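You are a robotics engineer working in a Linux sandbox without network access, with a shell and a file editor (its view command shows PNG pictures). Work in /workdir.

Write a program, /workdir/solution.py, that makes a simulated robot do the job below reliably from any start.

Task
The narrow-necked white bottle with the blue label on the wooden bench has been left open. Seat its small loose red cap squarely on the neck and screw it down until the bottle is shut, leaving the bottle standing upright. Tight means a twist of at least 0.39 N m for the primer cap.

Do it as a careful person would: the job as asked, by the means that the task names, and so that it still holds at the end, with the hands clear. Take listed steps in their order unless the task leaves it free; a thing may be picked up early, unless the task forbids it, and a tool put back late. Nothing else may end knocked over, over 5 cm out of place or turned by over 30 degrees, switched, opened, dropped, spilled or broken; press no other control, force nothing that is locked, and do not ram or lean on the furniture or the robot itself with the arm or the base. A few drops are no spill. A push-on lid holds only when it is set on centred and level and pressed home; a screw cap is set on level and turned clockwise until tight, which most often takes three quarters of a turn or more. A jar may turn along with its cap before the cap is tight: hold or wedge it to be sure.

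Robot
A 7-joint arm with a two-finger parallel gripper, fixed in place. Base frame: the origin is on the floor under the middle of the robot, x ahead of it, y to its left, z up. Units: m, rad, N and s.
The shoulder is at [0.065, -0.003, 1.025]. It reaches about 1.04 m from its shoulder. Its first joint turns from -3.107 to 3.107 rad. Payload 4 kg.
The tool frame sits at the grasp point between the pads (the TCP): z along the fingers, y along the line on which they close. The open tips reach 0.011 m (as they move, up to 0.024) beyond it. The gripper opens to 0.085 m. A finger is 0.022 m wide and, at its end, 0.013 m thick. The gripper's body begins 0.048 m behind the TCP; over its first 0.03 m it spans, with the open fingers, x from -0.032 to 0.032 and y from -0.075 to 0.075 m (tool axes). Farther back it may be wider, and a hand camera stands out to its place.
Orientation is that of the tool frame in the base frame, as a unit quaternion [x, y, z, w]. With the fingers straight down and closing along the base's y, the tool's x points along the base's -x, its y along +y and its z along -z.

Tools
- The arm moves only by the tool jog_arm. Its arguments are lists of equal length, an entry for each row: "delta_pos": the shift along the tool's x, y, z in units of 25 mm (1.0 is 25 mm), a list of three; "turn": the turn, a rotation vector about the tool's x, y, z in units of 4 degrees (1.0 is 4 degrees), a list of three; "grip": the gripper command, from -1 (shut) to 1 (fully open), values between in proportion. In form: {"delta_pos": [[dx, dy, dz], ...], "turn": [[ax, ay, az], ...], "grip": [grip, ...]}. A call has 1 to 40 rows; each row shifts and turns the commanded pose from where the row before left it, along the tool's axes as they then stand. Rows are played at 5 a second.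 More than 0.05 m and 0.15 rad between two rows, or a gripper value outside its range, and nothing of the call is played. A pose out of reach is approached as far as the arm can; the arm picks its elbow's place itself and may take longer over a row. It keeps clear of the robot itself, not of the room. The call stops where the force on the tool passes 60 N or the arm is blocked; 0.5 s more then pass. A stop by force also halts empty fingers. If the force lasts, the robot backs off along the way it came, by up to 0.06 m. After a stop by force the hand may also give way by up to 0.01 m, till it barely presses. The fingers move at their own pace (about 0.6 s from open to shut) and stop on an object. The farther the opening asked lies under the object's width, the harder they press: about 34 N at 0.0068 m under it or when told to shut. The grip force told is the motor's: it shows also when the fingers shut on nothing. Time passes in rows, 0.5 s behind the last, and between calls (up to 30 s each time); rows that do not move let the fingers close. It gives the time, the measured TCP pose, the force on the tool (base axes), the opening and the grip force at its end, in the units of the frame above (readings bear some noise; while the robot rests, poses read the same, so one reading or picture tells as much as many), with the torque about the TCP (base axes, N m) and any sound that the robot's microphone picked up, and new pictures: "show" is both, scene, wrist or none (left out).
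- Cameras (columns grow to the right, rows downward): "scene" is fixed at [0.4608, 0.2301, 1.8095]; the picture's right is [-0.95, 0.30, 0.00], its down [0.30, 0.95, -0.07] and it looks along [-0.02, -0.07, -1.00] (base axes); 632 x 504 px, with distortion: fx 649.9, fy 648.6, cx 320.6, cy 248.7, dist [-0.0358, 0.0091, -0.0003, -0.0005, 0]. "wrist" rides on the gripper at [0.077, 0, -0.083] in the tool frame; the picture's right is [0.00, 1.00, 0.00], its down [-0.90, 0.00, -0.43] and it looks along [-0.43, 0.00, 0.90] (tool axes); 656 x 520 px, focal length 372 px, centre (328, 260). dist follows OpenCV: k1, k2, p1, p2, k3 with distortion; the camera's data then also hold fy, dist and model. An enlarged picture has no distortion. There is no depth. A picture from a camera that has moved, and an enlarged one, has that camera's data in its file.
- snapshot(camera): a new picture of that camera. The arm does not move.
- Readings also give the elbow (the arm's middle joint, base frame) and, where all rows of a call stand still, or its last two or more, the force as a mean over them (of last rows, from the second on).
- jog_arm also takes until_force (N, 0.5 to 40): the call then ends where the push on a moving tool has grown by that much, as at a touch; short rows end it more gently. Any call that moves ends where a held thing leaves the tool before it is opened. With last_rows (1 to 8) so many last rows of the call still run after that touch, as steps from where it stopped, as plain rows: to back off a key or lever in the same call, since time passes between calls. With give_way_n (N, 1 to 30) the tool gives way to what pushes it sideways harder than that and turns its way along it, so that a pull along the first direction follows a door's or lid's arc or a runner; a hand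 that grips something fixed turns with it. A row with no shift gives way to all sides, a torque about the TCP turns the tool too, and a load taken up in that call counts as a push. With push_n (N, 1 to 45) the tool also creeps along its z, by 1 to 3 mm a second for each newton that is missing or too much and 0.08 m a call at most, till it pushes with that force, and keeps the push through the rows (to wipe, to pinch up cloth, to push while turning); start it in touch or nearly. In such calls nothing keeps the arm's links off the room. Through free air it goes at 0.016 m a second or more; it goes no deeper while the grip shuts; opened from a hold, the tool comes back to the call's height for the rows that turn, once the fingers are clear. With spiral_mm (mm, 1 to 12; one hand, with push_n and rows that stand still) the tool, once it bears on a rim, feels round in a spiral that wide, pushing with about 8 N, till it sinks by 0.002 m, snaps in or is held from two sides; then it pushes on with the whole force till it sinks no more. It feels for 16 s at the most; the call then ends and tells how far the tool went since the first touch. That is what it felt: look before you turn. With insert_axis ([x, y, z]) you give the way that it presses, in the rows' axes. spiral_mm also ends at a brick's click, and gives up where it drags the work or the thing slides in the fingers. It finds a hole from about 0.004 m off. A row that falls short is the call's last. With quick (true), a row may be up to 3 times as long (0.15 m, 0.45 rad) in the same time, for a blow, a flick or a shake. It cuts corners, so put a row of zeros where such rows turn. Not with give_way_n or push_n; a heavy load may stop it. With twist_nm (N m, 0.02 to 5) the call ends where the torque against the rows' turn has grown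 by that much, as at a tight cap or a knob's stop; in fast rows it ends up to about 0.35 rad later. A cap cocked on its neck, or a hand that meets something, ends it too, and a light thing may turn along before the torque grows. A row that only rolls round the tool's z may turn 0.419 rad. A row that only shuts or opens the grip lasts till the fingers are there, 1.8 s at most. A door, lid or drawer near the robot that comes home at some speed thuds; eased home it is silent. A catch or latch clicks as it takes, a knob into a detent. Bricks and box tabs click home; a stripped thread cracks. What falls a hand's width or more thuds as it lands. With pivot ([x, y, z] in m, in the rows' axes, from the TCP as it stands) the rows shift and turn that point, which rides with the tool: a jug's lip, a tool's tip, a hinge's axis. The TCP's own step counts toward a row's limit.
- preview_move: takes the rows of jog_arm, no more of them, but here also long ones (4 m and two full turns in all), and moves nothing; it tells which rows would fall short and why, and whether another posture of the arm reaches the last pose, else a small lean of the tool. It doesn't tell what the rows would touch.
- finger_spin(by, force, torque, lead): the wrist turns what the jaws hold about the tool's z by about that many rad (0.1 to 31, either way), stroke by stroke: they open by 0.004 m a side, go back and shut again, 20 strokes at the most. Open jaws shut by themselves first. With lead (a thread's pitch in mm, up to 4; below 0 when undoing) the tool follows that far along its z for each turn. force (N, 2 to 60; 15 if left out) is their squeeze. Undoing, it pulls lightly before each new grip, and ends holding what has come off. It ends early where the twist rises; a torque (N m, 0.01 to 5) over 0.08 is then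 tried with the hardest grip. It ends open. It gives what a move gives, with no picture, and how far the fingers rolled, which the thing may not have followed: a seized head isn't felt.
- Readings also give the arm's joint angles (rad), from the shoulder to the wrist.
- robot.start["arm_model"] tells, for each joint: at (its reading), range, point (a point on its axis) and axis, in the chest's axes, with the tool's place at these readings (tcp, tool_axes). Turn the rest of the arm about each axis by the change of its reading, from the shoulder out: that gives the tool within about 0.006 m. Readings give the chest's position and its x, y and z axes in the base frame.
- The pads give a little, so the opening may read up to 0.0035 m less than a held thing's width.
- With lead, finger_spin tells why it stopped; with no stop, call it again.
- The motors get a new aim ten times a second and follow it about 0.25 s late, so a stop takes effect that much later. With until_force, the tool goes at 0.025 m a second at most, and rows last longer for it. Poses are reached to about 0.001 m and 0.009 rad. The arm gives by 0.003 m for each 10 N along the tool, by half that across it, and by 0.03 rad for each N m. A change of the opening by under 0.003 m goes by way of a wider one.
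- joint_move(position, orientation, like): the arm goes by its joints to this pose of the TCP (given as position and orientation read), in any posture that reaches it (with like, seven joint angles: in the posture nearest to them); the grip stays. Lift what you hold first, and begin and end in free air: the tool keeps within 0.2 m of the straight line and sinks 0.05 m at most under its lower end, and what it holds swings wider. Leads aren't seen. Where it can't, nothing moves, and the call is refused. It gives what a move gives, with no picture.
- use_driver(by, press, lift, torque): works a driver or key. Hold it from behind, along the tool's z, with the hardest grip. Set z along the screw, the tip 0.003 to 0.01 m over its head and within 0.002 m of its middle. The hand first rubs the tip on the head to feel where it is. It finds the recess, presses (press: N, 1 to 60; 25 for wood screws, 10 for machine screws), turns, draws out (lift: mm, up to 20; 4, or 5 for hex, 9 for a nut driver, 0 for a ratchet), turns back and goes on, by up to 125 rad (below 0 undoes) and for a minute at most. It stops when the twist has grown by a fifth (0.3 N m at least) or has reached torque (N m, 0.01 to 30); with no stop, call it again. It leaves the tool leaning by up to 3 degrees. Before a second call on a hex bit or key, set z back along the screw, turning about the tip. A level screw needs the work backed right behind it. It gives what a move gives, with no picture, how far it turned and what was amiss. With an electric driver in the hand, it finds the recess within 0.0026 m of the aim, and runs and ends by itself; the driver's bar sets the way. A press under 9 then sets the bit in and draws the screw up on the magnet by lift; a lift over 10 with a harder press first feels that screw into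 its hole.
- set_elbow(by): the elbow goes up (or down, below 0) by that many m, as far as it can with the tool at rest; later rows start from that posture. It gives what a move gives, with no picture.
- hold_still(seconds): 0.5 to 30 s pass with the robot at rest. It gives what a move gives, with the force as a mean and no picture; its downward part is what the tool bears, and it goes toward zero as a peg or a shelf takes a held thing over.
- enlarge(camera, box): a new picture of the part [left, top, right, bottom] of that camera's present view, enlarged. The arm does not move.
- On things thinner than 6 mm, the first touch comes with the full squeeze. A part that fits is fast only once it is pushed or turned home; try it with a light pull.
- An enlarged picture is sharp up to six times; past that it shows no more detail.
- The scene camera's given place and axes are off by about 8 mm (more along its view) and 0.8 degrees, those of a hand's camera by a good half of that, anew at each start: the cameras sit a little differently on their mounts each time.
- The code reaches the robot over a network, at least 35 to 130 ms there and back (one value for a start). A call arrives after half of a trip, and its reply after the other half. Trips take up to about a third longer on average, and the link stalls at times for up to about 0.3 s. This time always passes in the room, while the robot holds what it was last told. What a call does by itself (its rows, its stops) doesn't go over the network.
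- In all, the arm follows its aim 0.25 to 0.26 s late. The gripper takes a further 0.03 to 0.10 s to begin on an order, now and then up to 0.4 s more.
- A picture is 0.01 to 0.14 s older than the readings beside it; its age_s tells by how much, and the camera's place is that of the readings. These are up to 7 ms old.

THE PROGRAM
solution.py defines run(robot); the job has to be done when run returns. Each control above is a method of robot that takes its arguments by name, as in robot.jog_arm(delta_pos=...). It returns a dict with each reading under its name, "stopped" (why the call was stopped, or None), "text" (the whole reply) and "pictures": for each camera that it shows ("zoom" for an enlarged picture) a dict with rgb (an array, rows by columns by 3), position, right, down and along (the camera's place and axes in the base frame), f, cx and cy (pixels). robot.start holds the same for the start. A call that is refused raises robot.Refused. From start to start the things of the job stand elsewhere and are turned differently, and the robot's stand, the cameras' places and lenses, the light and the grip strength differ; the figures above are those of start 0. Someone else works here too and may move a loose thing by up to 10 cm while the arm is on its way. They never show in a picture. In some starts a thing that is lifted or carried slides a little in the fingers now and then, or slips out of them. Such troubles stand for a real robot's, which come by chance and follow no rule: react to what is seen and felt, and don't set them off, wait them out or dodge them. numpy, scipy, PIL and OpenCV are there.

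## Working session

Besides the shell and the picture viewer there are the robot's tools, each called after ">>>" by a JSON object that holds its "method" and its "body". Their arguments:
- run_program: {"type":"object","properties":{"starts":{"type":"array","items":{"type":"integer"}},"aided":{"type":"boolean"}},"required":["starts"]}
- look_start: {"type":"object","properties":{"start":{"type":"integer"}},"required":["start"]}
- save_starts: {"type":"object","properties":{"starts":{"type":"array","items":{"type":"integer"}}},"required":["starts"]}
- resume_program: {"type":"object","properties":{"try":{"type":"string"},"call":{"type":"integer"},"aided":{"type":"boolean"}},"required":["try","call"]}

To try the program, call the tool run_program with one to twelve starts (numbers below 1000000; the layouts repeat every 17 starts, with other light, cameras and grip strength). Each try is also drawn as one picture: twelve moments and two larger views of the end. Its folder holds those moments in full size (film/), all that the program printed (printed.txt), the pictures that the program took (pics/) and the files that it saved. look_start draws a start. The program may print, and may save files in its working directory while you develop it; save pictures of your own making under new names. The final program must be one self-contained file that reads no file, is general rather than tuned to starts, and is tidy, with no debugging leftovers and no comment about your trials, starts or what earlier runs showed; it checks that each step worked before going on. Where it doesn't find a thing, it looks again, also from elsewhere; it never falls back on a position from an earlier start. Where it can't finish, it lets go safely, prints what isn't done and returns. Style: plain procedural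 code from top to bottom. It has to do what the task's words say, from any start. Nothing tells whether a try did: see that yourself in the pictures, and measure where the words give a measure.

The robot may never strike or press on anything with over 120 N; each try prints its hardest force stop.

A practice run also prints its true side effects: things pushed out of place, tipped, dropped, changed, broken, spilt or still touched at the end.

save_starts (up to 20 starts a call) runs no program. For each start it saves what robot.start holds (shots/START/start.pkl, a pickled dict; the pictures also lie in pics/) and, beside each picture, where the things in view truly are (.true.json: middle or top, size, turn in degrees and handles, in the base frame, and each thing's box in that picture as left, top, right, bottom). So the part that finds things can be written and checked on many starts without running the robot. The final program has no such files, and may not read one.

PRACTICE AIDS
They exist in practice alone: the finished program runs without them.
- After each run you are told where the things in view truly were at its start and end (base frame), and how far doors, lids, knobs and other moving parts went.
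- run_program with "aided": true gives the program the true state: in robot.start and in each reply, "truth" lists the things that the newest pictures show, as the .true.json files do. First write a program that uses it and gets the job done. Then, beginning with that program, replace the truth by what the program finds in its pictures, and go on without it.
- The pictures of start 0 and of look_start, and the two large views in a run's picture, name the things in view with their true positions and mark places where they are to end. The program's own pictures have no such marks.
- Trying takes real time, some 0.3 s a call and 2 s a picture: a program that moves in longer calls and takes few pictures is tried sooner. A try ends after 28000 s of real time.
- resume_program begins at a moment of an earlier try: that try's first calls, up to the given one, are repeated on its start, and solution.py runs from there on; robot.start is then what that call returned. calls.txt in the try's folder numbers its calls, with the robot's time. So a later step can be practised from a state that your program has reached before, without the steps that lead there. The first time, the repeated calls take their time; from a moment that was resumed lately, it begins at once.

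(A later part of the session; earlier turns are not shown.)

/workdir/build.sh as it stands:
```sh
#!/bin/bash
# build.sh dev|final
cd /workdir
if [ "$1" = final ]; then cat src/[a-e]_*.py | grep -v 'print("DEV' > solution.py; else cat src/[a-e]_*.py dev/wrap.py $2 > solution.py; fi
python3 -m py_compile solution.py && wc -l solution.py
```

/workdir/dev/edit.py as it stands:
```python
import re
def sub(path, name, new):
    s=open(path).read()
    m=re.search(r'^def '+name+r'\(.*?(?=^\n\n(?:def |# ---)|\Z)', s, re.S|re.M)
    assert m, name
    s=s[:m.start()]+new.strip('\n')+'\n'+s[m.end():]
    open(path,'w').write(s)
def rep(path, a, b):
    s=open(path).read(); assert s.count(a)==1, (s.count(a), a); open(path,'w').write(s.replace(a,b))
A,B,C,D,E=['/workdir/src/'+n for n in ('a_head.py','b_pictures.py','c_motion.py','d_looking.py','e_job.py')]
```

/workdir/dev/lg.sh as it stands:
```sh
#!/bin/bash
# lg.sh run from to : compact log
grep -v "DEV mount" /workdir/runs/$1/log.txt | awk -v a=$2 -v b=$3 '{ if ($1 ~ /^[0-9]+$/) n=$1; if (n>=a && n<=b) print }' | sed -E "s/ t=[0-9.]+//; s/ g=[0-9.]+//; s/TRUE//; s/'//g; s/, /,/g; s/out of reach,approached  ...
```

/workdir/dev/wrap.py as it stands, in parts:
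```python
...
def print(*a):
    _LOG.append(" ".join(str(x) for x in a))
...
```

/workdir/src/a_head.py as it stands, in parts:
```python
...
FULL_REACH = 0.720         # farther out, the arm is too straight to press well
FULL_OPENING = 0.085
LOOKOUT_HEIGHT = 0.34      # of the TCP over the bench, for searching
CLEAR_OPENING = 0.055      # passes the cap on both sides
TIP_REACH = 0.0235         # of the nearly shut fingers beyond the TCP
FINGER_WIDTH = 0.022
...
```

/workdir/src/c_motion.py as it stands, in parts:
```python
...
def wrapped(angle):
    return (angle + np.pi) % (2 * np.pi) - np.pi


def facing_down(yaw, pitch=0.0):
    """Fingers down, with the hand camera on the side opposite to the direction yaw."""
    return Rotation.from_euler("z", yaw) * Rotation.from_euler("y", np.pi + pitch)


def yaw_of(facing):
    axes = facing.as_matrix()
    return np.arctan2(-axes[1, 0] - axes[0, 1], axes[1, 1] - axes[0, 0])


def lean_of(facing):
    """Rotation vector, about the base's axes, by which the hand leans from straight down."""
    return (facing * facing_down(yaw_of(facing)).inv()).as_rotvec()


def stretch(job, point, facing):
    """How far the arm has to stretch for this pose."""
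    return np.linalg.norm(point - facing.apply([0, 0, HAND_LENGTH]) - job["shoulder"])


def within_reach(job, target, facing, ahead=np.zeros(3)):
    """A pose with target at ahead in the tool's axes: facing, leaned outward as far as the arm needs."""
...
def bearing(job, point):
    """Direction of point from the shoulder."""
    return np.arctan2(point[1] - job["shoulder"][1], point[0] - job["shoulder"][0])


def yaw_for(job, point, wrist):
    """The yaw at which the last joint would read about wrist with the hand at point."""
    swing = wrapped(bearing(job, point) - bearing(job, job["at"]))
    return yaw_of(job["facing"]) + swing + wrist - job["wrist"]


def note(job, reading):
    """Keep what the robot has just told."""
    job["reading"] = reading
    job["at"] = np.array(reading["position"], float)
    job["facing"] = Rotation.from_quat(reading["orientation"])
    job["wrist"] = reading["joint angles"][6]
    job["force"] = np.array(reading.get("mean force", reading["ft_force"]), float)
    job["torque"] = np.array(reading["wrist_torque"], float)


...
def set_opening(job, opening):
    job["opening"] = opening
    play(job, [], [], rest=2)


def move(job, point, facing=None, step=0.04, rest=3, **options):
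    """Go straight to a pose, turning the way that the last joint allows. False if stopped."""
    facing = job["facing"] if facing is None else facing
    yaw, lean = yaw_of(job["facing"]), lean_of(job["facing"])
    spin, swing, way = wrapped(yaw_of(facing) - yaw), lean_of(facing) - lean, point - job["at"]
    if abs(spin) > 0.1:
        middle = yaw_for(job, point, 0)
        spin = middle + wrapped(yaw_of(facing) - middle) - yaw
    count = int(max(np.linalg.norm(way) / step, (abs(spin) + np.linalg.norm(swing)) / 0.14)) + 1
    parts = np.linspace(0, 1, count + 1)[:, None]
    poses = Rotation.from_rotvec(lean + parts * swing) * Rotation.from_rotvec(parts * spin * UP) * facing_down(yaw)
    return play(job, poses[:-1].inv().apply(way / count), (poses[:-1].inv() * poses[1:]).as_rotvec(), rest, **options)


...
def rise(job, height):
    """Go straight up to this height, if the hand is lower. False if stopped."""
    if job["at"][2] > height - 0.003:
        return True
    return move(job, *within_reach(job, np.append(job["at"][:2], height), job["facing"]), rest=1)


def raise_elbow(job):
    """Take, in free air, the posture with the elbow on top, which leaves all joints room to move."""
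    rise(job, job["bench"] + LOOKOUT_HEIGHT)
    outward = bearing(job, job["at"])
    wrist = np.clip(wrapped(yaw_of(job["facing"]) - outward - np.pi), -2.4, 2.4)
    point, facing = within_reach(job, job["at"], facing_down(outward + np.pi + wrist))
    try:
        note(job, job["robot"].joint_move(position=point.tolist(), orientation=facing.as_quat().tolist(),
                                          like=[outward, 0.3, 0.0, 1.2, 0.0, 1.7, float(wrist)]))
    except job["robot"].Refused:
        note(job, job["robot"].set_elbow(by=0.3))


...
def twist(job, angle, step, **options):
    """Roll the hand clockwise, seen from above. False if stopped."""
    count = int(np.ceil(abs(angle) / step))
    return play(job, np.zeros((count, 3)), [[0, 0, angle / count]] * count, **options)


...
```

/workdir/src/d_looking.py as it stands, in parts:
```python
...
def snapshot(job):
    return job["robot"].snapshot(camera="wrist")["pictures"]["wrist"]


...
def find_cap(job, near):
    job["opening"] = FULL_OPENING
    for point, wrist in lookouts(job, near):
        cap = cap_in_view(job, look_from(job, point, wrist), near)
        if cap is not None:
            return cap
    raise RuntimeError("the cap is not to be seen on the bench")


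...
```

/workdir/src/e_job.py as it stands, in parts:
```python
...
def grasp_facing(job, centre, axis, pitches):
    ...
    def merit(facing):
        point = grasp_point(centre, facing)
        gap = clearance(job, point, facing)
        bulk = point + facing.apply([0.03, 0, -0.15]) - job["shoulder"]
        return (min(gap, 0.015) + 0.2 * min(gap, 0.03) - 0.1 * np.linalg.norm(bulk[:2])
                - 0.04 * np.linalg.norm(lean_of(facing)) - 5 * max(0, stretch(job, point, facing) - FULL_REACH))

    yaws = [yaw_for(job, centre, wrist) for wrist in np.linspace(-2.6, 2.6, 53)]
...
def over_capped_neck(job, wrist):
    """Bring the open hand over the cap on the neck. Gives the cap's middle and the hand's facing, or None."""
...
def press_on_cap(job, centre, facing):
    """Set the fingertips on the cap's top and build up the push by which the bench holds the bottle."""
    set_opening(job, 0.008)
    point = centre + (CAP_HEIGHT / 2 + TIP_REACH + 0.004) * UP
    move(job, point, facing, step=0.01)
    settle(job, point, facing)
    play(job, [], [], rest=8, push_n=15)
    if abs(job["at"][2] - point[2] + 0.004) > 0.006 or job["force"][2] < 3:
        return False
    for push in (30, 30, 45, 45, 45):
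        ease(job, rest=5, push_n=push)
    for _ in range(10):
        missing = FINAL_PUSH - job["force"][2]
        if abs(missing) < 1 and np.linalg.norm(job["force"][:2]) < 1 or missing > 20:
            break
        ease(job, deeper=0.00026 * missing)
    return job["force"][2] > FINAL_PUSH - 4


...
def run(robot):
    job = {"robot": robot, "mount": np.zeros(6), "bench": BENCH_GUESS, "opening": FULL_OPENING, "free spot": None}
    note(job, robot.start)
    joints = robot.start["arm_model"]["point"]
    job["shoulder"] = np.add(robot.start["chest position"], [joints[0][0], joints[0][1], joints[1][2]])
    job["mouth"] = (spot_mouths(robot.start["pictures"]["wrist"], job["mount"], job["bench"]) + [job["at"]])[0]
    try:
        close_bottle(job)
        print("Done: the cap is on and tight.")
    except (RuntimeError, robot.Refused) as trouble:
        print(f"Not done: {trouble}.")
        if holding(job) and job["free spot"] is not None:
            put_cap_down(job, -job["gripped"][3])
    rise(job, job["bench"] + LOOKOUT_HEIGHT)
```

>>> {"method": "run_program", "body": {"starts": [10,11,12,13,14,15,22,21], "aided": true}}

```text
start 10: the program ran to its end; ended at 166 s after 110 calls; force stops 0; side effects: none; picture: runs/014_start10/film.png
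truly, at the start (base frame, m): primer bottle middle [0.465, 0.219, 0.934], turned -84.0 degrees; primer cap middle [0.551, 0.17, 0.858], turned -45.0 degrees; rubber stamp middle [0.657, 0.347, 0.889], turned -45.0 degrees; cement pot middle [0.587, 0.417, 0.875], turned -45.0 degrees; wiping rag middle [0.718, 0.107, 0.851]; roughed shoe middle [0.826, 0.285, 0.998], turned -135.0 degrees; measuring beaker middle [0.439, 0.552, 0.897], turned -45.0 degrees
truly, at the end (base frame, m): primer bottle middle [0.468, 0.217, 0.934], turned -92.0 degrees; primer cap middle [0.468, 0.217, 1.014], turned 59.0 degrees; rubber stamp middle [0.657, 0.347, 0.889], turned -45.0 degrees; cement pot middle [0.587, 0.417, 0.875], turned -45.0 degrees; roughed shoe middle [0.826, 0.285, 0.998], turned -135.0 degrees; wiping rag middle [0.718, 0.107, 0.851]; measuring beaker middle [0.439, 0.552, 0.897], turned -45.0 degrees
truly, parts that move: bench scale tare button slides from 0 (shut) to 2 (open) mm: -0 at the start, -0 to -0 on the way, -0 at the end
['DEV turned 253 True', 'DEV tight True 0.05 -0.01 0.0074', 'Done: the cap is on and tight.'] calls 110 {} []

start 11: the program ran to its end; ended at 203 s after 138 calls; force stops 0; side effects: none; picture: runs/014_start11/film.png
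truly, at the start (base frame, m): primer bottle middle [0.408, 0.26, 0.934], turned 38.0 degrees; right-foot shoe sole middle [0.235, 0.526, 0.86], turned -42.0 degrees
truly, at the end (base frame, m): primer bottle middle [0.407, 0.261, 0.934], turned 31.0 degrees; primer cap middle [0.407, 0.261, 1.014], turned 66.0 degrees; cement pot middle [0.622, 0.453, 0.875], turned -45.0 degrees; rubber stamp middle [0.693, 0.382, 0.889], turned -45.0 degrees
truly, parts that move: bench scale tare button slides from 0 (shut) to 2 (open) mm: -0 at the start, -0 to -0 on the way, -0 at the end
['DEV turned 250 True', 'DEV tight False 0.05 0.34 0.0061', 'DEV tight True 0.05 0.06 0.0047', 'Done: the cap is on and tight.'] calls 138 {'press_on_cap': 2} ['107:rise:stopped in row 3: the held thing left the tool; the commanded pose is ']

start 12: the program ran to its end; ended at 169 s after 110 calls; force stops 0; side effects: none; picture: runs/014_start12/film.png
truly, at the start (base frame, m): primer bottle middle [0.335, 0.369, 0.934], turned -120.0 degrees; primer cap middle [0.516, 0.205, 0.858], turned -45.0 degrees
truly, at the end (base frame, m): primer bottle middle [0.336, 0.369, 0.934], turned -131.0 degrees; primer cap middle [0.336, 0.369, 1.014], turned 83.0 degrees; measuring beaker middle [0.391, 0.575, 0.897], turned -45.0 degrees; cement pot middle [0.551, 0.453, 0.875], turned -45.0 degrees; right-foot shoe sole middle [0.165, 0.526, 0.86], turned -42.0 degrees; rubber stamp middle [0.622, 0.382, 0.889], turned -45.0 degrees; bench scale tare button middle [0.437, 0.657, 0.869], slid to -0.0 (shut 0.0, open 0.002)
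truly, parts that move: bench scale tare button slides from 0 (shut) to 2 (open) mm: -0 at the start, -0 to -0 on the way, -0 at the end
['DEV turned 255 True', 'DEV tight True 0.05 0.01 0.0079', 'Done: the cap is on and tight.'] calls 110 {} []

start 13: the program ran to its end; ended at 155 s after 104 calls; force stops 0; side effects: none; picture: runs/014_start13/film.png
truly, at the start (base frame, m): primer bottle middle [0.459, 0.228, 0.934], turned 39.0 degrees; right-foot shoe sole middle [0.2, 0.561, 0.86], turned -42.0 degrees
truly, at the end (base frame, m): primer bottle middle [0.46, 0.231, 0.934], turned 33.0 degrees; primer cap middle [0.46, 0.231, 1.014], turned 55.0 degrees; rubber stamp middle [0.658, 0.417, 0.889], turned -45.0 degrees; wiping rag middle [0.718, 0.178, 0.851]; cement pot middle [0.587, 0.488, 0.875], turned -45.0 degrees; roughed shoe middle [0.826, 0.355, 0.998], turned -135.0 degrees
['DEV turned 251 True', 'DEV tight True 0.05 0.03 0.0075', 'Done: the cap is on and tight.'] calls 104 {} []

start 14: the program ran to its end; ended at 176 s after 110 calls; force stops 0; side effects: none; picture: runs/014_start14/film.png
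truly, at the start (base frame, m): primer bottle middle [0.346, 0.301, 0.934], turned 68.0 degrees; right-foot shoe sole middle [0.2, 0.491, 0.86], turned -42.0 degrees; measuring beaker middle [0.328, 0.592, 0.897], turned -45.0 degrees
truly, at the end (base frame, m): primer bottle middle [0.346, 0.299, 0.934], turned 66.0 degrees; primer cap middle [0.346, 0.299, 1.014], turned 84.0 degrees; right-foot shoe sole middle [0.2, 0.491, 0.86], turned -42.0 degrees; measuring beaker middle [0.328, 0.592, 0.897], turned -45.0 degrees; cement pot middle [0.587, 0.417, 0.875], turned -45.0 degrees; rubber stamp middle [0.658, 0.346, 0.889], turned -45.0 degrees
truly, parts that move: bench scale tare button slides from 0 (shut) to 2 (open) mm: -0 at the start, -0 to -0 on the way, -0 at the end; activator dial turns from 0 (shut) to 180 (open) degrees: 0 at the start, 0 to 0 on the way, 0 at the end
['DEV turned 248 True', 'DEV tight True 0.05 0.02 0.0079', 'Done: the cap is on and tight.'] calls 110 {} []

start 15: the program ran to its end; ended at 161 s after 109 calls; force stops 0; side effects: none; picture: runs/014_start15/film.png
truly, at the start (base frame, m): primer bottle middle [0.47, 0.305, 0.934], turned -24.0 degrees; right-foot shoe sole middle [0.2, 0.491, 0.86], turned -42.0 degrees; measuring beaker middle [0.457, 0.462, 0.897], turned -45.0 degrees
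truly, at the end (base frame, m): primer bottle middle [0.471, 0.304, 0.934], turned -31.0 degrees; primer cap middle [0.471, 0.304, 1.014], turned 69.0 degrees; measuring beaker middle [0.457, 0.462, 0.897], turned -45.0 degrees; cement pot middle [0.587, 0.417, 0.875], turned -45.0 degrees; rubber stamp middle [0.657, 0.347, 0.889], turned -45.0 degrees; roughed shoe middle [0.826, 0.285, 0.998], turned -135.0 degrees
truly, parts that move: bench scale tare button slides from 0 (shut) to 2 (open) mm: -0 at the start, -0 to -0 on the way, -0 at the end; bench supply switch turns from 0 (shut) to 90 (open) degrees: 90 at the start, 90 to 90 on the way, 90 at the end
['DEV turned 253 True', 'DEV tight True 0.05 0.01 0.0076', 'Done: the cap is on and tight.'] calls 109 {} []

start 22: the program ran to its end; ended at 415 s after 227 calls; force stops 0; side effects: none; picture: runs/014_start22/film.png
truly, at the start (base frame, m): primer bottle middle [0.275, 0.335, 0.934], turned -136.0 degrees; right-foot shoe sole middle [0.165, 0.526, 0.86], turned -42.0 degrees; measuring beaker middle [0.419, 0.501, 0.897], turned -45.0 degrees
truly, at the end (base frame, m): primer bottle middle [0.274, 0.335, 0.934], turned -139.0 degrees; primer cap middle [0.274, 0.335, 1.014], turned -152.0 degrees; measuring beaker middle [0.419, 0.501, 0.897], turned -45.0 degrees; right-foot shoe sole middle [0.165, 0.526, 0.86], turned -42.0 degrees; cement pot middle [0.551, 0.453, 0.875], turned -45.0 degrees
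truly, parts that move: bench scale tare button slides from 0 (shut) to 2 (open) mm: -0 at the start, -0 to -0 on the way, -0 at the end; bench supply switch turns from 0 (shut) to 90 (open) degrees: 90 at the start, 90 to 90 on the way, 90 at the end
['DEV turned 247 True', 'DEV tight True 0.05 0.01 0.0079', 'Done: the cap is on and tight.'] calls 227 {'raise_elbow': 2, 'find_cap': 6, 'pick_cap': 6, 'put_cap_down': 4} ['39:travel:heard: thud | stopped in row 9: the held thing left the tool; the comm', '61:travel:heard: thud, thud | stopped in row 26: the held thing left the tool; t', '76:travel:heard: thud | stopped in row 26: the held thing left the tool; the com', '93:put_cap_down:OOR: row 18 (row 18: joint 1, 4 at its end (1 is at the shoulder); sho', '115:put_cap_down:OOR: row 14 (row 14: joint 1, 4 at its end (1 is at the shoulder); sho']

start 21: the program ran to its end; ended at 175 s after 113 calls; force stops 0; side effects: none; picture: runs/014_start21/film.png
truly, at the start (base frame, m): primer bottle middle [0.513, 0.176, 0.934], turned -101.0 degrees
truly, at the end (base frame, m): primer bottle middle [0.514, 0.175, 0.934], turned -104.0 degrees; primer cap middle [0.514, 0.175, 1.014], turned 58.0 degrees; rubber stamp middle [0.728, 0.347, 0.889], turned -45.0 degrees; cement pot middle [0.657, 0.417, 0.875], turned -45.0 degrees; wiping rag middle [0.789, 0.107, 0.851]
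['DEV turned 248 True', 'DEV tight True 0.05 0.0 0.0075', 'Done: the cap is on and tight.'] calls 113 {} []
```

```bash
cd /workdir; dev/lg.sh 014_start22 28 160 210 | grep -v -E "settle|DEV hollow|close_up|mouth" | sed -E 's/ T=[^w]*w=/ w=/; s/\(bottle,[^)]*\),?//; s/ F=\[[^]]*\]//'
```

```text
28 put_cap_on>pick_cap>move {until_force: 4} p=[0.5173,0.2055,0.9041] yaw=48.4 lean=[-0.1 -0. ] w=0.0552 J=[1.03,0.79,1.1,1.55,-0.73,1.25,-2.11]
DEV loose cap [0.5165 0.2055 0.8578] [0. 0. 1.] 0.18
30 pick_cap>grip>move {until_force: 5} p=[0.5164,0.205,0.8773] yaw=48.4 lean=[0.2 0.1] w=0.0552 J=[1.02,0.82,1.07,1.6,-0.77,1.18,-2.08]
37 pick_cap>grip>set_opening  p=[0.5174,0.2052,0.8742] yaw=48.4 lean=[0.2 0.1] w=0.0317 J=[1.02,0.83,1.06,1.6,-0.77,1.18,-2.08]
38 travel>rise>move  p=[0.5176,0.205,1.0892] yaw=48.4 lean=[0.2 0.1] w=0.0317 J=[1.0,0.62,1.18,1.16,-0.58,1.69,-2.28]
    !! heard: thud | stopped in row 9: the held thing left the tool
40 see_capped_neck>travel>move  p=[0.2878,0.377,1.0778] yaw=77.2 lean=[ 0.1 -0.3] w=0.055 J=[1.66,0.4,0.97,1.4,-0.33,1.51,-2.5]
42 travel>rise>move  p=[0.2879,0.3771,1.0881] yaw=77.1 lean=[ 0.1 -0.1] w=0.0853 J=[1.66,0.4,0.97,1.38,-0.32,1.54,-2.51]
43 look_from>travel>move  p=[0.2877,0.3764,1.1902] yaw=100.2 lean=[ 0.  -0.2] w=0.0853 J=[1.52,0.38,0.86,1.02,-0.3,1.86,-2.17]
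44 find_cap>look_from>snapshot snapshot  [(cap,[0.464,0.324,0.858],-47.0,180)]
DEV loose cap [0.4626 0.3229 0.8578] [-0. -0. -1.] 0.06
46 pick_cap>travel>move  p=[0.4638,0.3214,1.0964] yaw=55.0 lean=[0. 0.] w=0.0853 J=[1.15,0.61,1.0,1.06,-0.51,1.7,-2.49]
47 put_cap_on>pick_cap>snapshot snapshot  [(cap,[0.464,0.324,0.858],-47.0,180)]
DEV loose cap [0.4632 0.3236 0.8578] [-0. -0. -1.] 0.07
49 pick_cap>travel>move  p=[0.4625,0.3247,1.0984] yaw=55.8 lean=[18.5 27.1] w=0.055 J=[1.43,0.17,1.06,1.77,-0.63,0.84,-2.26]
50 put_cap_on>pick_cap>move {until_force: 4} p=[0.4593,0.3181,0.9065] yaw=55.3 lean=[18.7 27. ] w=0.055 J=[0.93,0.42,0.54,2.14,-1.47,0.47,-1.36]
DEV loose cap [0.463  0.323  0.8578] [-0. -0. -1.] 0.09
52 pick_cap>grip>move {until_force: 5} p=[0.4594,0.3183,0.8783] yaw=55.3 lean=[18.7 27. ] w=0.055 J=[0.9,0.48,0.51,2.17,-1.67,0.48,-1.15]
59 pick_cap>grip>set_opening  p=[0.4587,0.318,0.8769] yaw=55.3 lean=[18.7 27. ] w=0.0308 J=[0.9,0.49,0.51,2.17,-1.69,0.48,-1.13]
60 travel>rise>move  p=[0.4603,0.3178,1.0896] yaw=55.3 lean=[18.7 27. ] w=0.0308 J=[1.34,0.14,0.95,1.8,-0.59,0.79,-2.28]
61 put_cap_down>travel>move  p=[0.5064,0.2002,1.0954] yaw=-156.4 lean=[41.8 18.4] w=0.0002 J=[1.15,-0.1,0.67,2.2,0.74,0.14,-0.73]
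    !! heard: thud,thud | stopped in row 26: the held thing left the tool
62 put_cap_on>put_cap_down>set_opening  p=[0.5063,0.2002,1.0954] yaw=-156.6 lean=[41.9 18.3] w=0.0558 J=[1.15,-0.1,0.67,2.2,0.74,0.14,-0.73]
63 look_from>travel>move  p=[0.5071,0.1995,1.1893] yaw=-114.5 lean=[-0.2  0.3] w=0.0852 J=[3.06,-0.66,1.83,0.81,0.71,2.01,0.34]
64 find_cap>look_from>snapshot snapshot  [(cap,[0.487,0.241,0.858],98.0,180)]
DEV loose cap [0.4879 0.2401 0.8578] [-0. -0. -1.] 0.11
66 pick_cap>travel>move  p=[0.4858,0.2408,1.0986] yaw=20.2 lean=[ 0.  -0.1] w=0.0852 J=[2.99,-0.8,1.58,1.17,0.84,1.84,2.38]
67 put_cap_on>pick_cap>snapshot snapshot  [(cap,[0.487,0.241,0.858],98.0,180)]
DEV loose cap [0.487  0.2405 0.8578] [-0. -0. -1.] 0.08
69 pick_cap>travel>move  p=[0.4879,0.2407,1.0976] yaw=20.1 lean=[31.1 11. ] w=0.0552 J=[2.53,-0.61,1.29,1.86,1.14,1.19,2.0]
70 put_cap_on>pick_cap>move {until_force: 4} p=[0.4806,0.2379,0.9069] yaw=19.8 lean=[30.8 11.4] w=0.0552 J=[2.79,-0.78,1.75,2.26,1.72,0.95,1.41]
DEV loose cap [0.4864 0.2403 0.8578] [-0. -0. -1.] 0.12
72 pick_cap>grip>move {until_force: 5} p=[0.4813,0.2391,0.8788] yaw=19.8 lean=[30.8 11.4] w=0.0552 J=[2.84,-0.85,1.82,2.29,1.84,0.98,1.31]
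74 pick_cap>grip>set_opening  p=[0.48,0.2388,0.8761] yaw=20.1 lean=[31.  11.1] w=0.0305 J=[2.85,-0.85,1.82,2.29,1.85,1.0,1.3]
75 travel>rise>move  p=[0.479,0.2375,1.0886] yaw=20.2 lean=[30.8 11.1] w=0.0305 J=[2.5,-0.59,1.29,1.9,1.12,1.15,1.99]
76 put_cap_down>travel>move  p=[0.5081,0.2028,1.0966] yaw=-154.3 lean=[42.3 17.1] w=0.0002 J=[1.36,-0.12,0.83,2.19,1.02,0.2,-0.97]
    !! heard: thud | stopped in row 26: the held thing left the tool
77 put_cap_on>put_cap_down>set_opening  p=[0.508,0.203,1.0967] yaw=-154.3 lean=[42.3 17.1] w=0.0552 J=[1.36,-0.12,0.83,2.19,1.02,0.2,-0.97]
78 look_from>travel>move  p=[0.5089,0.2024,1.1893] yaw=-98.6 lean=[-0.1  0.2] w=0.0851 J=[3.06,-0.7,1.73,0.79,0.8,2.05,0.58]
79 find_cap>look_from>snapshot snapshot  [(cap,[0.551,0.184,0.858],-57.0,180)]
DEV loose cap [0.5512 0.1835 0.8578] [-0. -0. -1.] 0.09
81 pick_cap>travel>move  p=[0.5514,0.1838,1.0984] yaw=13.3 lean=[-0.3 -0.2] w=0.0851 J=[2.94,-0.86,1.63,1.01,0.91,1.89,2.48]
82 put_cap_on>pick_cap>snapshot snapshot  [(cap,[0.551,0.184,0.858],-57.0,180)]
DEV loose cap [0.5505 0.1838 0.8578] [-0. -0. -1.] 0.07
84 pick_cap>travel>move  p=[0.5497,0.1835,1.0979] yaw=13.6 lean=[32.   7.8] w=0.0553 J=[2.46,-0.67,1.35,1.78,1.18,1.2,2.08]
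85 put_cap_on>pick_cap>move {until_force: 4} p=[0.5443,0.1822,0.9099] yaw=13.1 lean=[32.   7.5] w=0.0553 J=[2.65,-0.85,1.75,2.15,1.7,0.97,1.54]
DEV loose cap [0.5501 0.1837 0.8578] [-0. -0. -1.] 0.08
87 pick_cap>grip>move {until_force: 5} p=[0.5431,0.1817,0.8755] yaw=13.6 lean=[32.   7.8] w=0.0553 J=[2.69,-0.92,1.82,2.2,1.84,0.98,1.45]
89 pick_cap>grip>set_opening  p=[0.544,0.1823,0.877] yaw=13.6 lean=[32.   7.8] w=0.0311 J=[2.69,-0.92,1.82,2.19,1.83,0.98,1.45]
90 travel>rise>move  p=[0.5445,0.1832,1.087] yaw=13.6 lean=[32.   7.8] w=0.0311 J=[2.45,-0.65,1.38,1.82,1.17,1.15,2.06]
91 put_cap_down>travel>move  p=[0.5058,0.2014,1.0993] yaw=-157.7 lean=[42.4 17.1] w=0.0311 J=[1.32,-0.13,0.78,2.19,1.01,0.21,-1.02]
92 put_cap_on>put_cap_down>move {until_force: 4} p=[0.5067,0.2036,0.8991] yaw=-158.0 lean=[42.3 17.3] w=0.0311 J=[2.72,-1.01,1.81,2.53,2.4,1.25,-2.08]
93 put_cap_on>put_cap_down>move {until_force: 2} p=[0.5101,0.2014,0.874] yaw=-157.7 lean=[42.2 17.4] w=0.0311 J=[3.06,-0.69,2.53,2.53,2.85,0.96,-2.68]
    !! OOR: row 18 (row 18: joint 1,4 at its end (1 is at the shoulder); short by 0.003 m and 0.0 rad)
94 put_cap_on>put_cap_down>set_opening  p=[0.5101,0.2014,0.874] yaw=-157.7 lean=[42.2 17.4] w=0.055 J=[3.06,-0.69,2.53,2.53,2.85,0.96,-2.68]
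95 travel>rise>move  p=[0.5104,0.2015,1.0885] yaw=-158.0 lean=[42.4 17.1] w=0.0854 J=[1.38,-0.1,0.87,2.21,1.12,0.16,-1.13]
96 look_from>travel>move  p=[0.5091,0.2012,1.188] yaw=-124.3 lean=[0.1 0.1] w=0.0854 J=[3.06,-0.7,1.72,0.8,0.8,2.04,0.13]
97 find_cap>look_from>snapshot snapshot  [(cap,[0.525,0.212,0.866],112.0,90)]
DEV loose cap [0.5253 0.2116 0.8658] [0.93 0.38 0.  ] 0.17
99 pick_cap>travel>move  p=[0.5267,0.2122,1.0977] yaw=-156.9 lean=[-0.3  0.2] w=0.0854 J=[2.99,-0.74,1.83,1.07,0.72,1.78,-0.49]
100 put_cap_on>pick_cap>snapshot snapshot  [(cap,[0.525,0.212,0.866],112.0,90)]
DEV loose cap [0.5251 0.2117 0.8658] [0.93 0.38 0.  ] 0.16
102 put_cap_on>pick_cap>move {until_force: 4} p=[0.5256,0.2106,0.9136] yaw=-157.4 lean=[-0.1 -0.2] w=0.0554 J=[2.92,-0.91,1.91,1.5,0.87,1.35,-0.68]
DEV loose cap [0.525  0.2123 0.8658] [0.93 0.38 0.  ] 0.11
104 pick_cap>grip>move {until_force: 5} p=[0.524,0.2122,0.8847] yaw=-156.9 lean=[0.2 0. ] w=0.0554 J=[2.92,-0.93,1.95,1.55,0.9,1.28,-0.7]
111 pick_cap>grip>set_opening  p=[0.5247,0.2124,0.8828] yaw=-156.9 lean=[0.2 0. ] w=0.0315 J=[2.92,-0.94,1.95,1.55,0.9,1.28,-0.7]
112 travel>rise>move  p=[0.5272,0.2118,1.0882] yaw=-156.9 lean=[0.2 0. ] w=0.0315 J=[2.97,-0.75,1.82,1.11,0.74,1.75,-0.5]
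113 put_cap_down>travel>move  p=[0.5048,0.2027,1.0978] yaw=-157.2 lean=[42.1 17.7] w=0.0315 J=[1.8,-0.27,1.13,2.2,1.31,0.39,-1.27]
114 put_cap_on>put_cap_down>move {until_force: 4} p=[0.5086,0.2014,0.8991] yaw=-157.6 lean=[42.1 17.5] w=0.0315 J=[2.78,-0.8,2.05,2.52,2.54,1.04,-2.3]
115 put_cap_on>put_cap_down>move {until_force: 2} p=[0.5084,0.2029,0.8813] yaw=-157.1 lean=[42.  17.8] w=0.0315 J=[3.05,-0.66,2.53,2.53,2.86,0.93,-2.69]
    !! OOR: row 14 (row 14: joint 1,4 at its end (1 is at the shoulder); short by 0.003 m and 0.0 rad)
116 put_cap_on>put_cap_down>set_opening  p=[0.5084,0.2029,0.8813] yaw=-157.1 lean=[42.  17.8] w=0.0549 J=[3.05,-0.66,2.53,2.53,2.86,0.93,-2.69]
117 travel>rise>move  p=[0.5078,0.2024,1.0565] yaw=-157.2 lean=[42.1 17.7] w=0.085 J=[1.55,-0.03,1.11,2.28,2.3,0.08,-2.31]
    !! OOR: row 6 (row 6: the arm cant take that pose from this posture; short by 0.03 m and 0.0 rad)
118 raise_elbow>rise>move  p=[0.5086,0.203,1.1896] yaw=-157.2 lean=[42.  17.7] w=0.085 J=[2.05,-0.54,0.97,1.94,1.2,0.93,-1.05]
119 look_from>travel>raise_elbow  p=[0.5092,0.2032,1.19] yaw=-157.0 lean=[-0.   0.1] w=0.085 J=[0.43,0.48,0.01,0.76,-0.0,1.9,-0.02]
120 look_from>travel>move  p=[0.5071,0.2026,1.1892] yaw=-123.3 lean=[0. 0.] w=0.085 J=[0.38,0.48,-0.11,0.77,0.05,1.9,0.54]
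121 find_cap>look_from>snapshot snapshot  [(cap,[0.505,0.204,0.858],69.0,0)]
DEV loose cap [0.505  0.2035 0.8578] [0. 0. 1.] 0.15
123 pick_cap>travel>move  p=[0.5065,0.2031,1.0982] yaw=-4.9 lean=[ 0.3 -0.1] w=0.085 J=[0.13,0.48,-0.55,1.13,0.25,1.59,2.44]
124 put_cap_on>pick_cap>snapshot snapshot  [(cap,[0.505,0.204,0.858],69.0,0)]
DEV loose cap [0.5048 0.2043 0.8578] [0. 0. 1.] 0.11
126 put_cap_on>pick_cap>move {until_force: 4} p=[0.5024,0.2045,0.9052] yaw=-4.9 lean=[-0.1  0.2] w=0.0553 J=[0.11,0.62,-0.51,1.57,0.33,1.05,2.35]
DEV loose cap [0.505  0.2042 0.8578] [0. 0. 1.] 0.15
128 pick_cap>grip>move {until_force: 5} p=[0.5053,0.2039,0.8756] yaw=-4.6 lean=[-0.2 -0.3] w=0.0553 J=[0.12,0.66,-0.49,1.59,0.36,0.99,2.33]
131 pick_cap>grip>set_opening  p=[0.5051,0.2039,0.8743] yaw=-4.5 lean=[-0.2 -0.3] w=0.0314 J=[0.12,0.66,-0.49,1.59,0.36,0.98,2.33]
132 travel>rise>move  p=[0.5064,0.2029,1.0891] yaw=-4.6 lean=[-0.2 -0.3] w=0.0314 J=[0.12,0.49,-0.55,1.14,0.25,1.58,2.45]
DEV held [ 0.33 -0.16 14.46] -0.7 [0.2916 0.3454 1.0734] 4e-05
136 seat_cap>lower_onto_neck>move {until_force: 3} p=[0.2738,0.3346,1.0485] yaw=29.3 lean=[-0.2 -0.3] w=0.0314 J=[0.41,0.32,-0.79,1.57,0.23,1.35,2.42]
143 seat_cap>lower_onto_neck>nudge  p=[0.2748,0.3345,1.0447] yaw=29.3 lean=[-0.2 -0.3] w=0.0314 J=[0.41,0.32,-0.79,1.58,0.23,1.34,2.42]
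144 seat_cap>lower_onto_neck>nudge  p=[0.2748,0.3345,1.0447] yaw=29.3 lean=[-0.2 -0.3] w=0.0314 J=[0.41,0.32,-0.79,1.58,0.23,1.34,2.42]
145 seat_cap>lower_onto_neck>nudge  p=[0.2757,0.3349,1.0437] yaw=29.3 lean=[-0.2 -0.3] w=0.0314 J=[0.41,0.32,-0.79,1.58,0.24,1.34,2.42]
146 seat_cap>lower_onto_neck>nudge  p=[0.2753,0.3358,1.0414] yaw=29.3 lean=[-0.2 -0.3] w=0.0314 J=[0.42,0.33,-0.79,1.58,0.24,1.34,2.41]
147 seat_cap>lower_onto_neck>nudge  p=[0.275,0.3344,1.0406] yaw=29.3 lean=[-0.2 -0.3] w=0.0314 J=[0.41,0.32,-0.79,1.59,0.24,1.33,2.42]
148 seat_cap>lower_onto_neck>nudge  p=[0.275,0.3344,1.0405] yaw=29.3 lean=[-0.1 -0.3] w=0.0314 J=[0.41,0.32,-0.79,1.59,0.24,1.33,2.42]
DEV lowered -0.3 [-0.07 -0.18  2.64] [0.2751 0.3348 1.0402]
149 seat_cap>lower_onto_neck>mean_torque {seconds: 0.5} p=[0.275,0.3344,1.0405] yaw=29.3 lean=[-0.1 -0.3] w=0.0314 J=[0.41,0.32,-0.79,1.59,0.24,1.33,2.42]
150 seat_cap>lower_onto_neck>mean_torque {seconds: 0.5} p=[0.275,0.3344,1.0405] yaw=29.3 lean=[-0.1 -0.3] w=0.0314 J=[0.41,0.32,-0.79,1.59,0.24,1.33,2.42]
151 seat_cap>lower_onto_neck>mean_torque {seconds: 0.5} p=[0.275,0.3344,1.0405] yaw=29.3 lean=[-0.1 -0.3] w=0.0314 J=[0.41,0.32,-0.79,1.59,0.24,1.33,2.42]
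152 seat_cap>lower_onto_neck>mean_torque {seconds: 0.5} p=[0.275,0.3344,1.0405] yaw=29.3 lean=[-0.1 -0.3] w=0.0314 J=[0.41,0.32,-0.79,1.59,0.24,1.33,2.42]
153 seat_cap>lower_onto_neck>nudge  p=[0.2747,0.3342,1.0439] yaw=29.3 lean=[-0.2 -0.3] w=0.0314 J=[0.41,0.32,-0.79,1.58,0.23,1.34,2.42]
154 seat_cap>lower_onto_neck>mean_torque {seconds: 0.5} p=[0.2747,0.3342,1.0439] yaw=29.3 lean=[-0.2 -0.3] w=0.0314 J=[0.41,0.32,-0.79,1.58,0.23,1.34,2.42]
155 seat_cap>lower_onto_neck>mean_torque {seconds: 0.5} p=[0.2747,0.3342,1.0439] yaw=29.3 lean=[-0.2 -0.3] w=0.0314 J=[0.41,0.32,-0.79,1.58,0.23,1.34,2.42]
156 seat_cap>lower_onto_neck>mean_torque {seconds: 0.5} p=[0.2747,0.3342,1.0439] yaw=29.3 lean=[-0.2 -0.3] w=0.0314 J=[0.41,0.32,-0.79,1.58,0.23,1.34,2.42]
157 seat_cap>lower_onto_neck>mean_torque {seconds: 0.5} p=[0.2747,0.3342,1.0439] yaw=29.3 lean=[-0.2 -0.3] w=0.0314 J=[0.41,0.32,-0.79,1.58,0.23,1.34,2.42]
```

View /workdir/runs/014_start22/film.png

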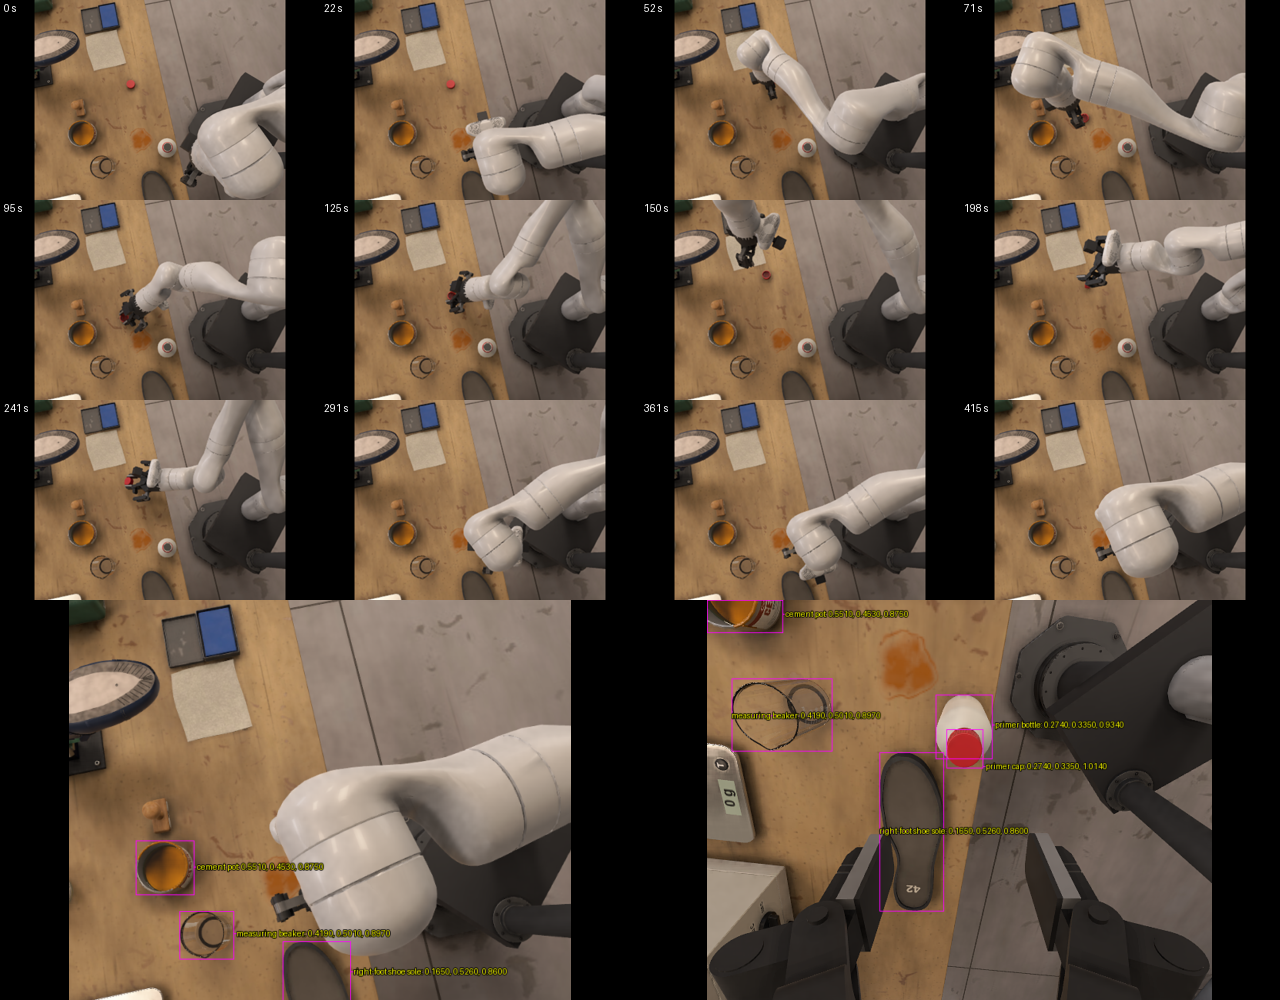

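```bash
cd /workdir; for r in runs/013_* runs/014_*; do python3 - $r <<'E'
import sys,re
L=open(sys.argv[1]+'/log.txt').read().split('\n')
out=[]
def tr(l):
    v=eval(l.split('TRUE')[1]); d={x[0]:x[2] for x in v}; return d.get('bottle'),d.get('cap')
for i,l in enumerate(L):
    if 'tighten>twist' in l:
        row=re.search(r'row (\d+)',L[i+1]); 
        y=lambda s: float(re.search(r'yaw=(-?[\d.]+)',s).group(1))
        prev=[x for x in L[:i] if 'yaw=' in x][-1]
        a=tr([x for x in L[:i] if 'TRUE' in x][-1]); b=tr([x for x in L[i:] if 'TRUE' in x][0])
        out.append(f"row {row.group(1) if row and '!!' in L[i+1] else '-'} hand {(y(prev)-y(l)+180)%360-180:.1f} cap {a[1]-b[1]} bottle {a[0]-b[0]} F {re.search(r'F=\[[^]]*, ([-0-9.]+)\]',prev).group(1)} w {re.search(r'w=(0[\d.]*) ',prev).group(1)}")
print(sys.argv[1][5:],out)
E
done
```

```text
013_start1 ['row 6 hand 9.9 cap 10.0 bottle 1.0 F 53.58 w 0.0088']
013_start16 ['row 6 hand 10.6 cap 10.0 bottle 0.0 F 54.2 w 0.0084']
013_start5 ['row - hand 14.0 cap 9.0 bottle 3.0 F 54.18 w 0.009', 'row 3 hand 3.0 cap 4.0 bottle 0.0 F 55.54 w 0.0073']
013_start6 ['row 6 hand 9.8 cap 10.0 bottle 1.0 F 54.37 w 0.0081']
013_start8 ['row 6 hand 10.1 cap 10.0 bottle 1.0 F 55.05 w 0.0079']
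013_start9 ['row 6 hand 9.9 cap 10.0 bottle 2.0 F 53.51 w 0.0078']
014_start10 ['row 6 hand 9.5 cap 9.0 bottle 1.0 F 54.15 w 0.0081']
014_start11 ['row - hand 14.1 cap 10.0 bottle 2.0 F 54.82 w 0.0078', 'row 6 hand 9.0 cap 2.0 bottle 1.0 F 54.43 w 0.0081']
014_start12 ['row 7 hand 10.8 cap 11.0 bottle 2.0 F 54.88 w 0.0083']
014_start13 ['row 7 hand 10.6 cap 11.0 bottle 1.0 F 54.36 w 0.0082']
014_start14 ['row 6 hand 9.8 cap 10.0 bottle 1.0 F 55.46 w 0.0081']
014_start15 ['row 6 hand 10.0 cap 10.0 bottle 1.0 F 54.01 w 0.008']
014_start21 ['row 6 hand 10.0 cap 10.0 bottle 1.0 F 54.84 w 0.0081']
014_start22 ['row 6 hand 9.6 cap 10.0 bottle 2.0 F 55.16 w 0.0083']
```

```bash
cd /workdir; python3 - <<'E'
exec(open('/workdir/dev/edit.py').read())
rep(A,'''FULL_OPENING = 0.085
''','''LEAST_REACH = 0.380        # closer in, the elbow is folded too far
FULL_OPENING = 0.085
''')
rep(A,'''TIP_REACH = ''','''PRESS_OPENING = 0.008      # puts both fingertips on the cap's top
TIP_REACH = ''')
rep(E,"set_opening(job, 0.008)","set_opening(job, PRESS_OPENING)")
sub(C,'yaw_for','''
def yaw_for(job, point, wrist):
    """The yaw at which the last joint reads wrist, with the hand at point and the elbow on top."""
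    return bearing(job, point) + np.pi + wrist
''')
rep(C,'''    job["wrist"] = reading["joint angles"][6]
''','''    last = reading["joint angles"][6]
    job["wrist"] = last + wrapped(yaw_of(job["facing"]) - yaw_for(job, job["at"], last))
''')
sub(C,'raise_elbow','''
def raise_elbow(job):
    """Take, in free air, the posture with the elbow on top, which leaves all joints room to move."""
    rise(job, job["bench"] + LOOKOUT_HEIGHT)
    wrist = float(np.clip(job["wrist"], -2.4, 2.4))
    point, facing = within_reach(job, job["at"], facing_down(yaw_for(job, job["at"], wrist)))
    try:
        note(job, job["robot"].joint_move(position=point.tolist(), orientation=facing.as_quat().tolist(),
                                          like=[bearing(job, point), 0.3, 0.0, 1.2, 0.0, 1.7, wrist]))
    except job["robot"].Refused:
        note(job, job["robot"].set_elbow(by=0.3))
''')
rep(D,'''    job["opening"] = FULL_OPENING
    for point''','''    job["opening"] = FULL_OPENING
    if job["reading"]["joint angles"][1] < 0 or abs(job["reading"]["joint angles"][2]) > 1:
        raise_elbow(job)
    for point''')
rep(E,'''        return (min(gap, 0.015) + 0.2 * min(gap, 0.03) - 0.1 * np.linalg.norm(bulk[:2])
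                - 0.04 * np.linalg.norm(lean_of(facing)) - 5 * max(0, stretch(job, point, facing) - FULL_REACH))
''','''        reach = stretch(job, point, facing)
        return (min(gap, 0.015) + 0.2 * min(gap, 0.03) - 0.1 * np.linalg.norm(bulk[:2])
                - 0.04 * np.linalg.norm(lean_of(facing)) - 5 * max(0, reach - FULL_REACH)
                - 0.5 * max(0, LEAST_REACH - reach))
''')
rep(E,'''    note(job, robot.start)
    joints = robot.start["arm_model"]["point"]
    job["shoulder"] = np.add(robot.start["chest position"], [joints[0][0], joints[0][1], joints[1][2]])
''','''    joints = robot.start["arm_model"]["point"]
    job["shoulder"] = np.add(robot.start["chest position"], [joints[0][0], joints[0][1], joints[1][2]])
    note(job, robot.start)
''')
E
cat > dev/x_open.py <<'E'
_tight = tighten
def tighten(job):
    global PRESS_OPENING
    _tight(job)
    def truth():
        T = {t["name"]: t for t in job["robot"].snapshot(camera="wrist")["truth"]}
        return np.array([T["primer bottle"]["yaw"], T["primer cap"]["yaw"]])
    for PRESS_OPENING in (0.008, 0.012, 0.016, 0.020, 0.008, 0.012, 0.016, 0.020):
        seen = over_capped_neck(job, 1.0)
        a = truth()
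        ok = press_on_cap(job, *seen); w0 = job["reading"]["width"]; f0 = job["force"]; z0 = job["at"][2]
        y = yaw_of(job["facing"])
        done = twist(job, 0.5, 0.04, twist_nm=0.8)
        r = job["reading"]; h = np.degrees(wrapped(y - yaw_of(job["facing"])))
        rise(job, job["mouth"][2] + 0.075); set_opening(job, CLEAR_OPENING); rise(job, job["mouth"][2] + 0.06)
        d = (a - truth() + 180) % 360 - 180
        _bi.print(PRESS_OPENING, ok, done, "hand", round(h, 1), "bottle,cap", d, "w", w0, r["width"], "F", f0[2], r["ft_force"], "Tz", r["wrist_torque"][2], "z", z0, r["position"][2])
E
./build.sh dev dev/x_open.py
```

```text
1072 solution.py
```

>>> {"method": "run_program", "body": {"starts": [11,5], "aided": true}}

```text
start 11: the program ran to its end; ended at 320 s after 175 calls; force stops 0; side effects: none; picture: runs/015_start11/film.png
truly, at the start (base frame, m): primer bottle middle [0.408, 0.26, 0.934], turned 38.0 degrees; right-foot shoe sole middle [0.235, 0.526, 0.86], turned -42.0 degrees
truly, at the end (base frame, m): primer bottle middle [0.412, 0.258, 0.934], turned 33.0 degrees; primer cap middle [0.412, 0.258, 1.016], turned -26.0 degrees; cement pot middle [0.622, 0.453, 0.875], turned -45.0 degrees; rubber stamp middle [0.693, 0.382, 0.889], turned -45.0 degrees; right-foot shoe sole middle [0.235, 0.526, 0.86], turned -42.0 degrees; wiping rag middle [0.754, 0.143, 0.851]; measuring beaker middle [0.35, 0.64, 0.897], turned -45.0 degrees
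['Not done: the cap does not run down its thread.'] calls 174 {'raise_elbow': 24, 'search_mouth': 2} ['7:travel:OOR: row 12 (row 12: joint 6, 7 at its end (1 is at the shoulder); sho', '8:rise:OOR: row 1 (row 1: joint 6, 7 at its end (1 is at the shoulder); short', '8:REFUSED it found no way there; nothing moved', '9:travel:OOR: row 1', '10:travel:OOR: row 1 (row 1: joint 6, 7 at its end (1 is at the shoulder); short']

start 5: the program ran to its end; ended at 655 s after 284 calls; force stops 0; side effects: none; picture: runs/015_start5/film.png
truly, at the start (base frame, m): primer bottle middle [0.275, 0.335, 0.934], turned -136.0 degrees; primer cap middle [0.516, 0.205, 0.858], turned -45.0 degrees
truly, at the end (base frame, m): primer bottle middle [0.272, 0.337, 0.934], turned -134.0 degrees; primer cap middle [0.294, 0.274, 0.858], turned 19.0 degrees; measuring beaker middle [0.419, 0.501, 0.897], turned -45.0 degrees; right-foot shoe sole middle [0.165, 0.526, 0.86], turned -42.0 degrees; cement pot middle [0.551, 0.453, 0.875], turned -45.0 degrees; rubber stamp middle [0.622, 0.382, 0.889], turned -45.0 degrees; wiping rag middle [0.683, 0.143, 0.851]
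truly, parts that move: bench scale tare button slides from 0 (shut) to 2 (open) mm: -0 at the start, -0 to -0 on the way, -0 at the end
['Not done: the cap could not be set on the bottle.'] calls 283 {'raise_elbow': 50, 'search_mouth': 2, 'find_cap': 12, 'pick_cap': 12} ['3:travel:OOR: row 13 (row 13: joint 6, 7 at its end (1 is at the shoulder); sho', '3:REFUSED it found no way there; nothing moved', '4:travel:OOR: row 1', '5:travel:OOR: row 1 (row 1: joint 6, 7 at its end (1 is at the shoulder); short', '8:travel:OOR: row 1 (row 1: joint 6, 7 at its end (1 is at the shoulder); short']
```

```bash
cd /workdir; python3 - <<'E'
exec(open('/workdir/dev/edit.py').read())
rep(C,'''        middle = yaw_for(job, point, 0)
        spin = middle + wrapped(yaw_of(facing) - middle) - yaw
''','''        roll = wrapped(yaw_of(facing) - yaw_for(job, point, 0)) - job["wrist"]
        spin = roll + wrapped(bearing(job, point) - bearing(job, job["at"]))
''')
E
./build.sh dev dev/x_open.py; grep -n -E "thud|left the tool" runs/015_start5/log.txt | head -3 | cut -c1-200; grep -o "('cap', [^)]*)" runs/015_start5/log.txt | uniq | head
```

```text
1072 solution.py
195:    !! heard: thud | stopped: the held thing left the tool; the commanded pose is now the measured one
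('cap', [0.516, 0.205, 0.858], -45.0, 0)
('cap', [0.458, 0.24, 1.073], -25.0, 0)
('cap', [0.456, 0.239, 1.078], -25.0, 1)
('cap', [0.294, 0.274, 0.858], 19.0, 0)
```

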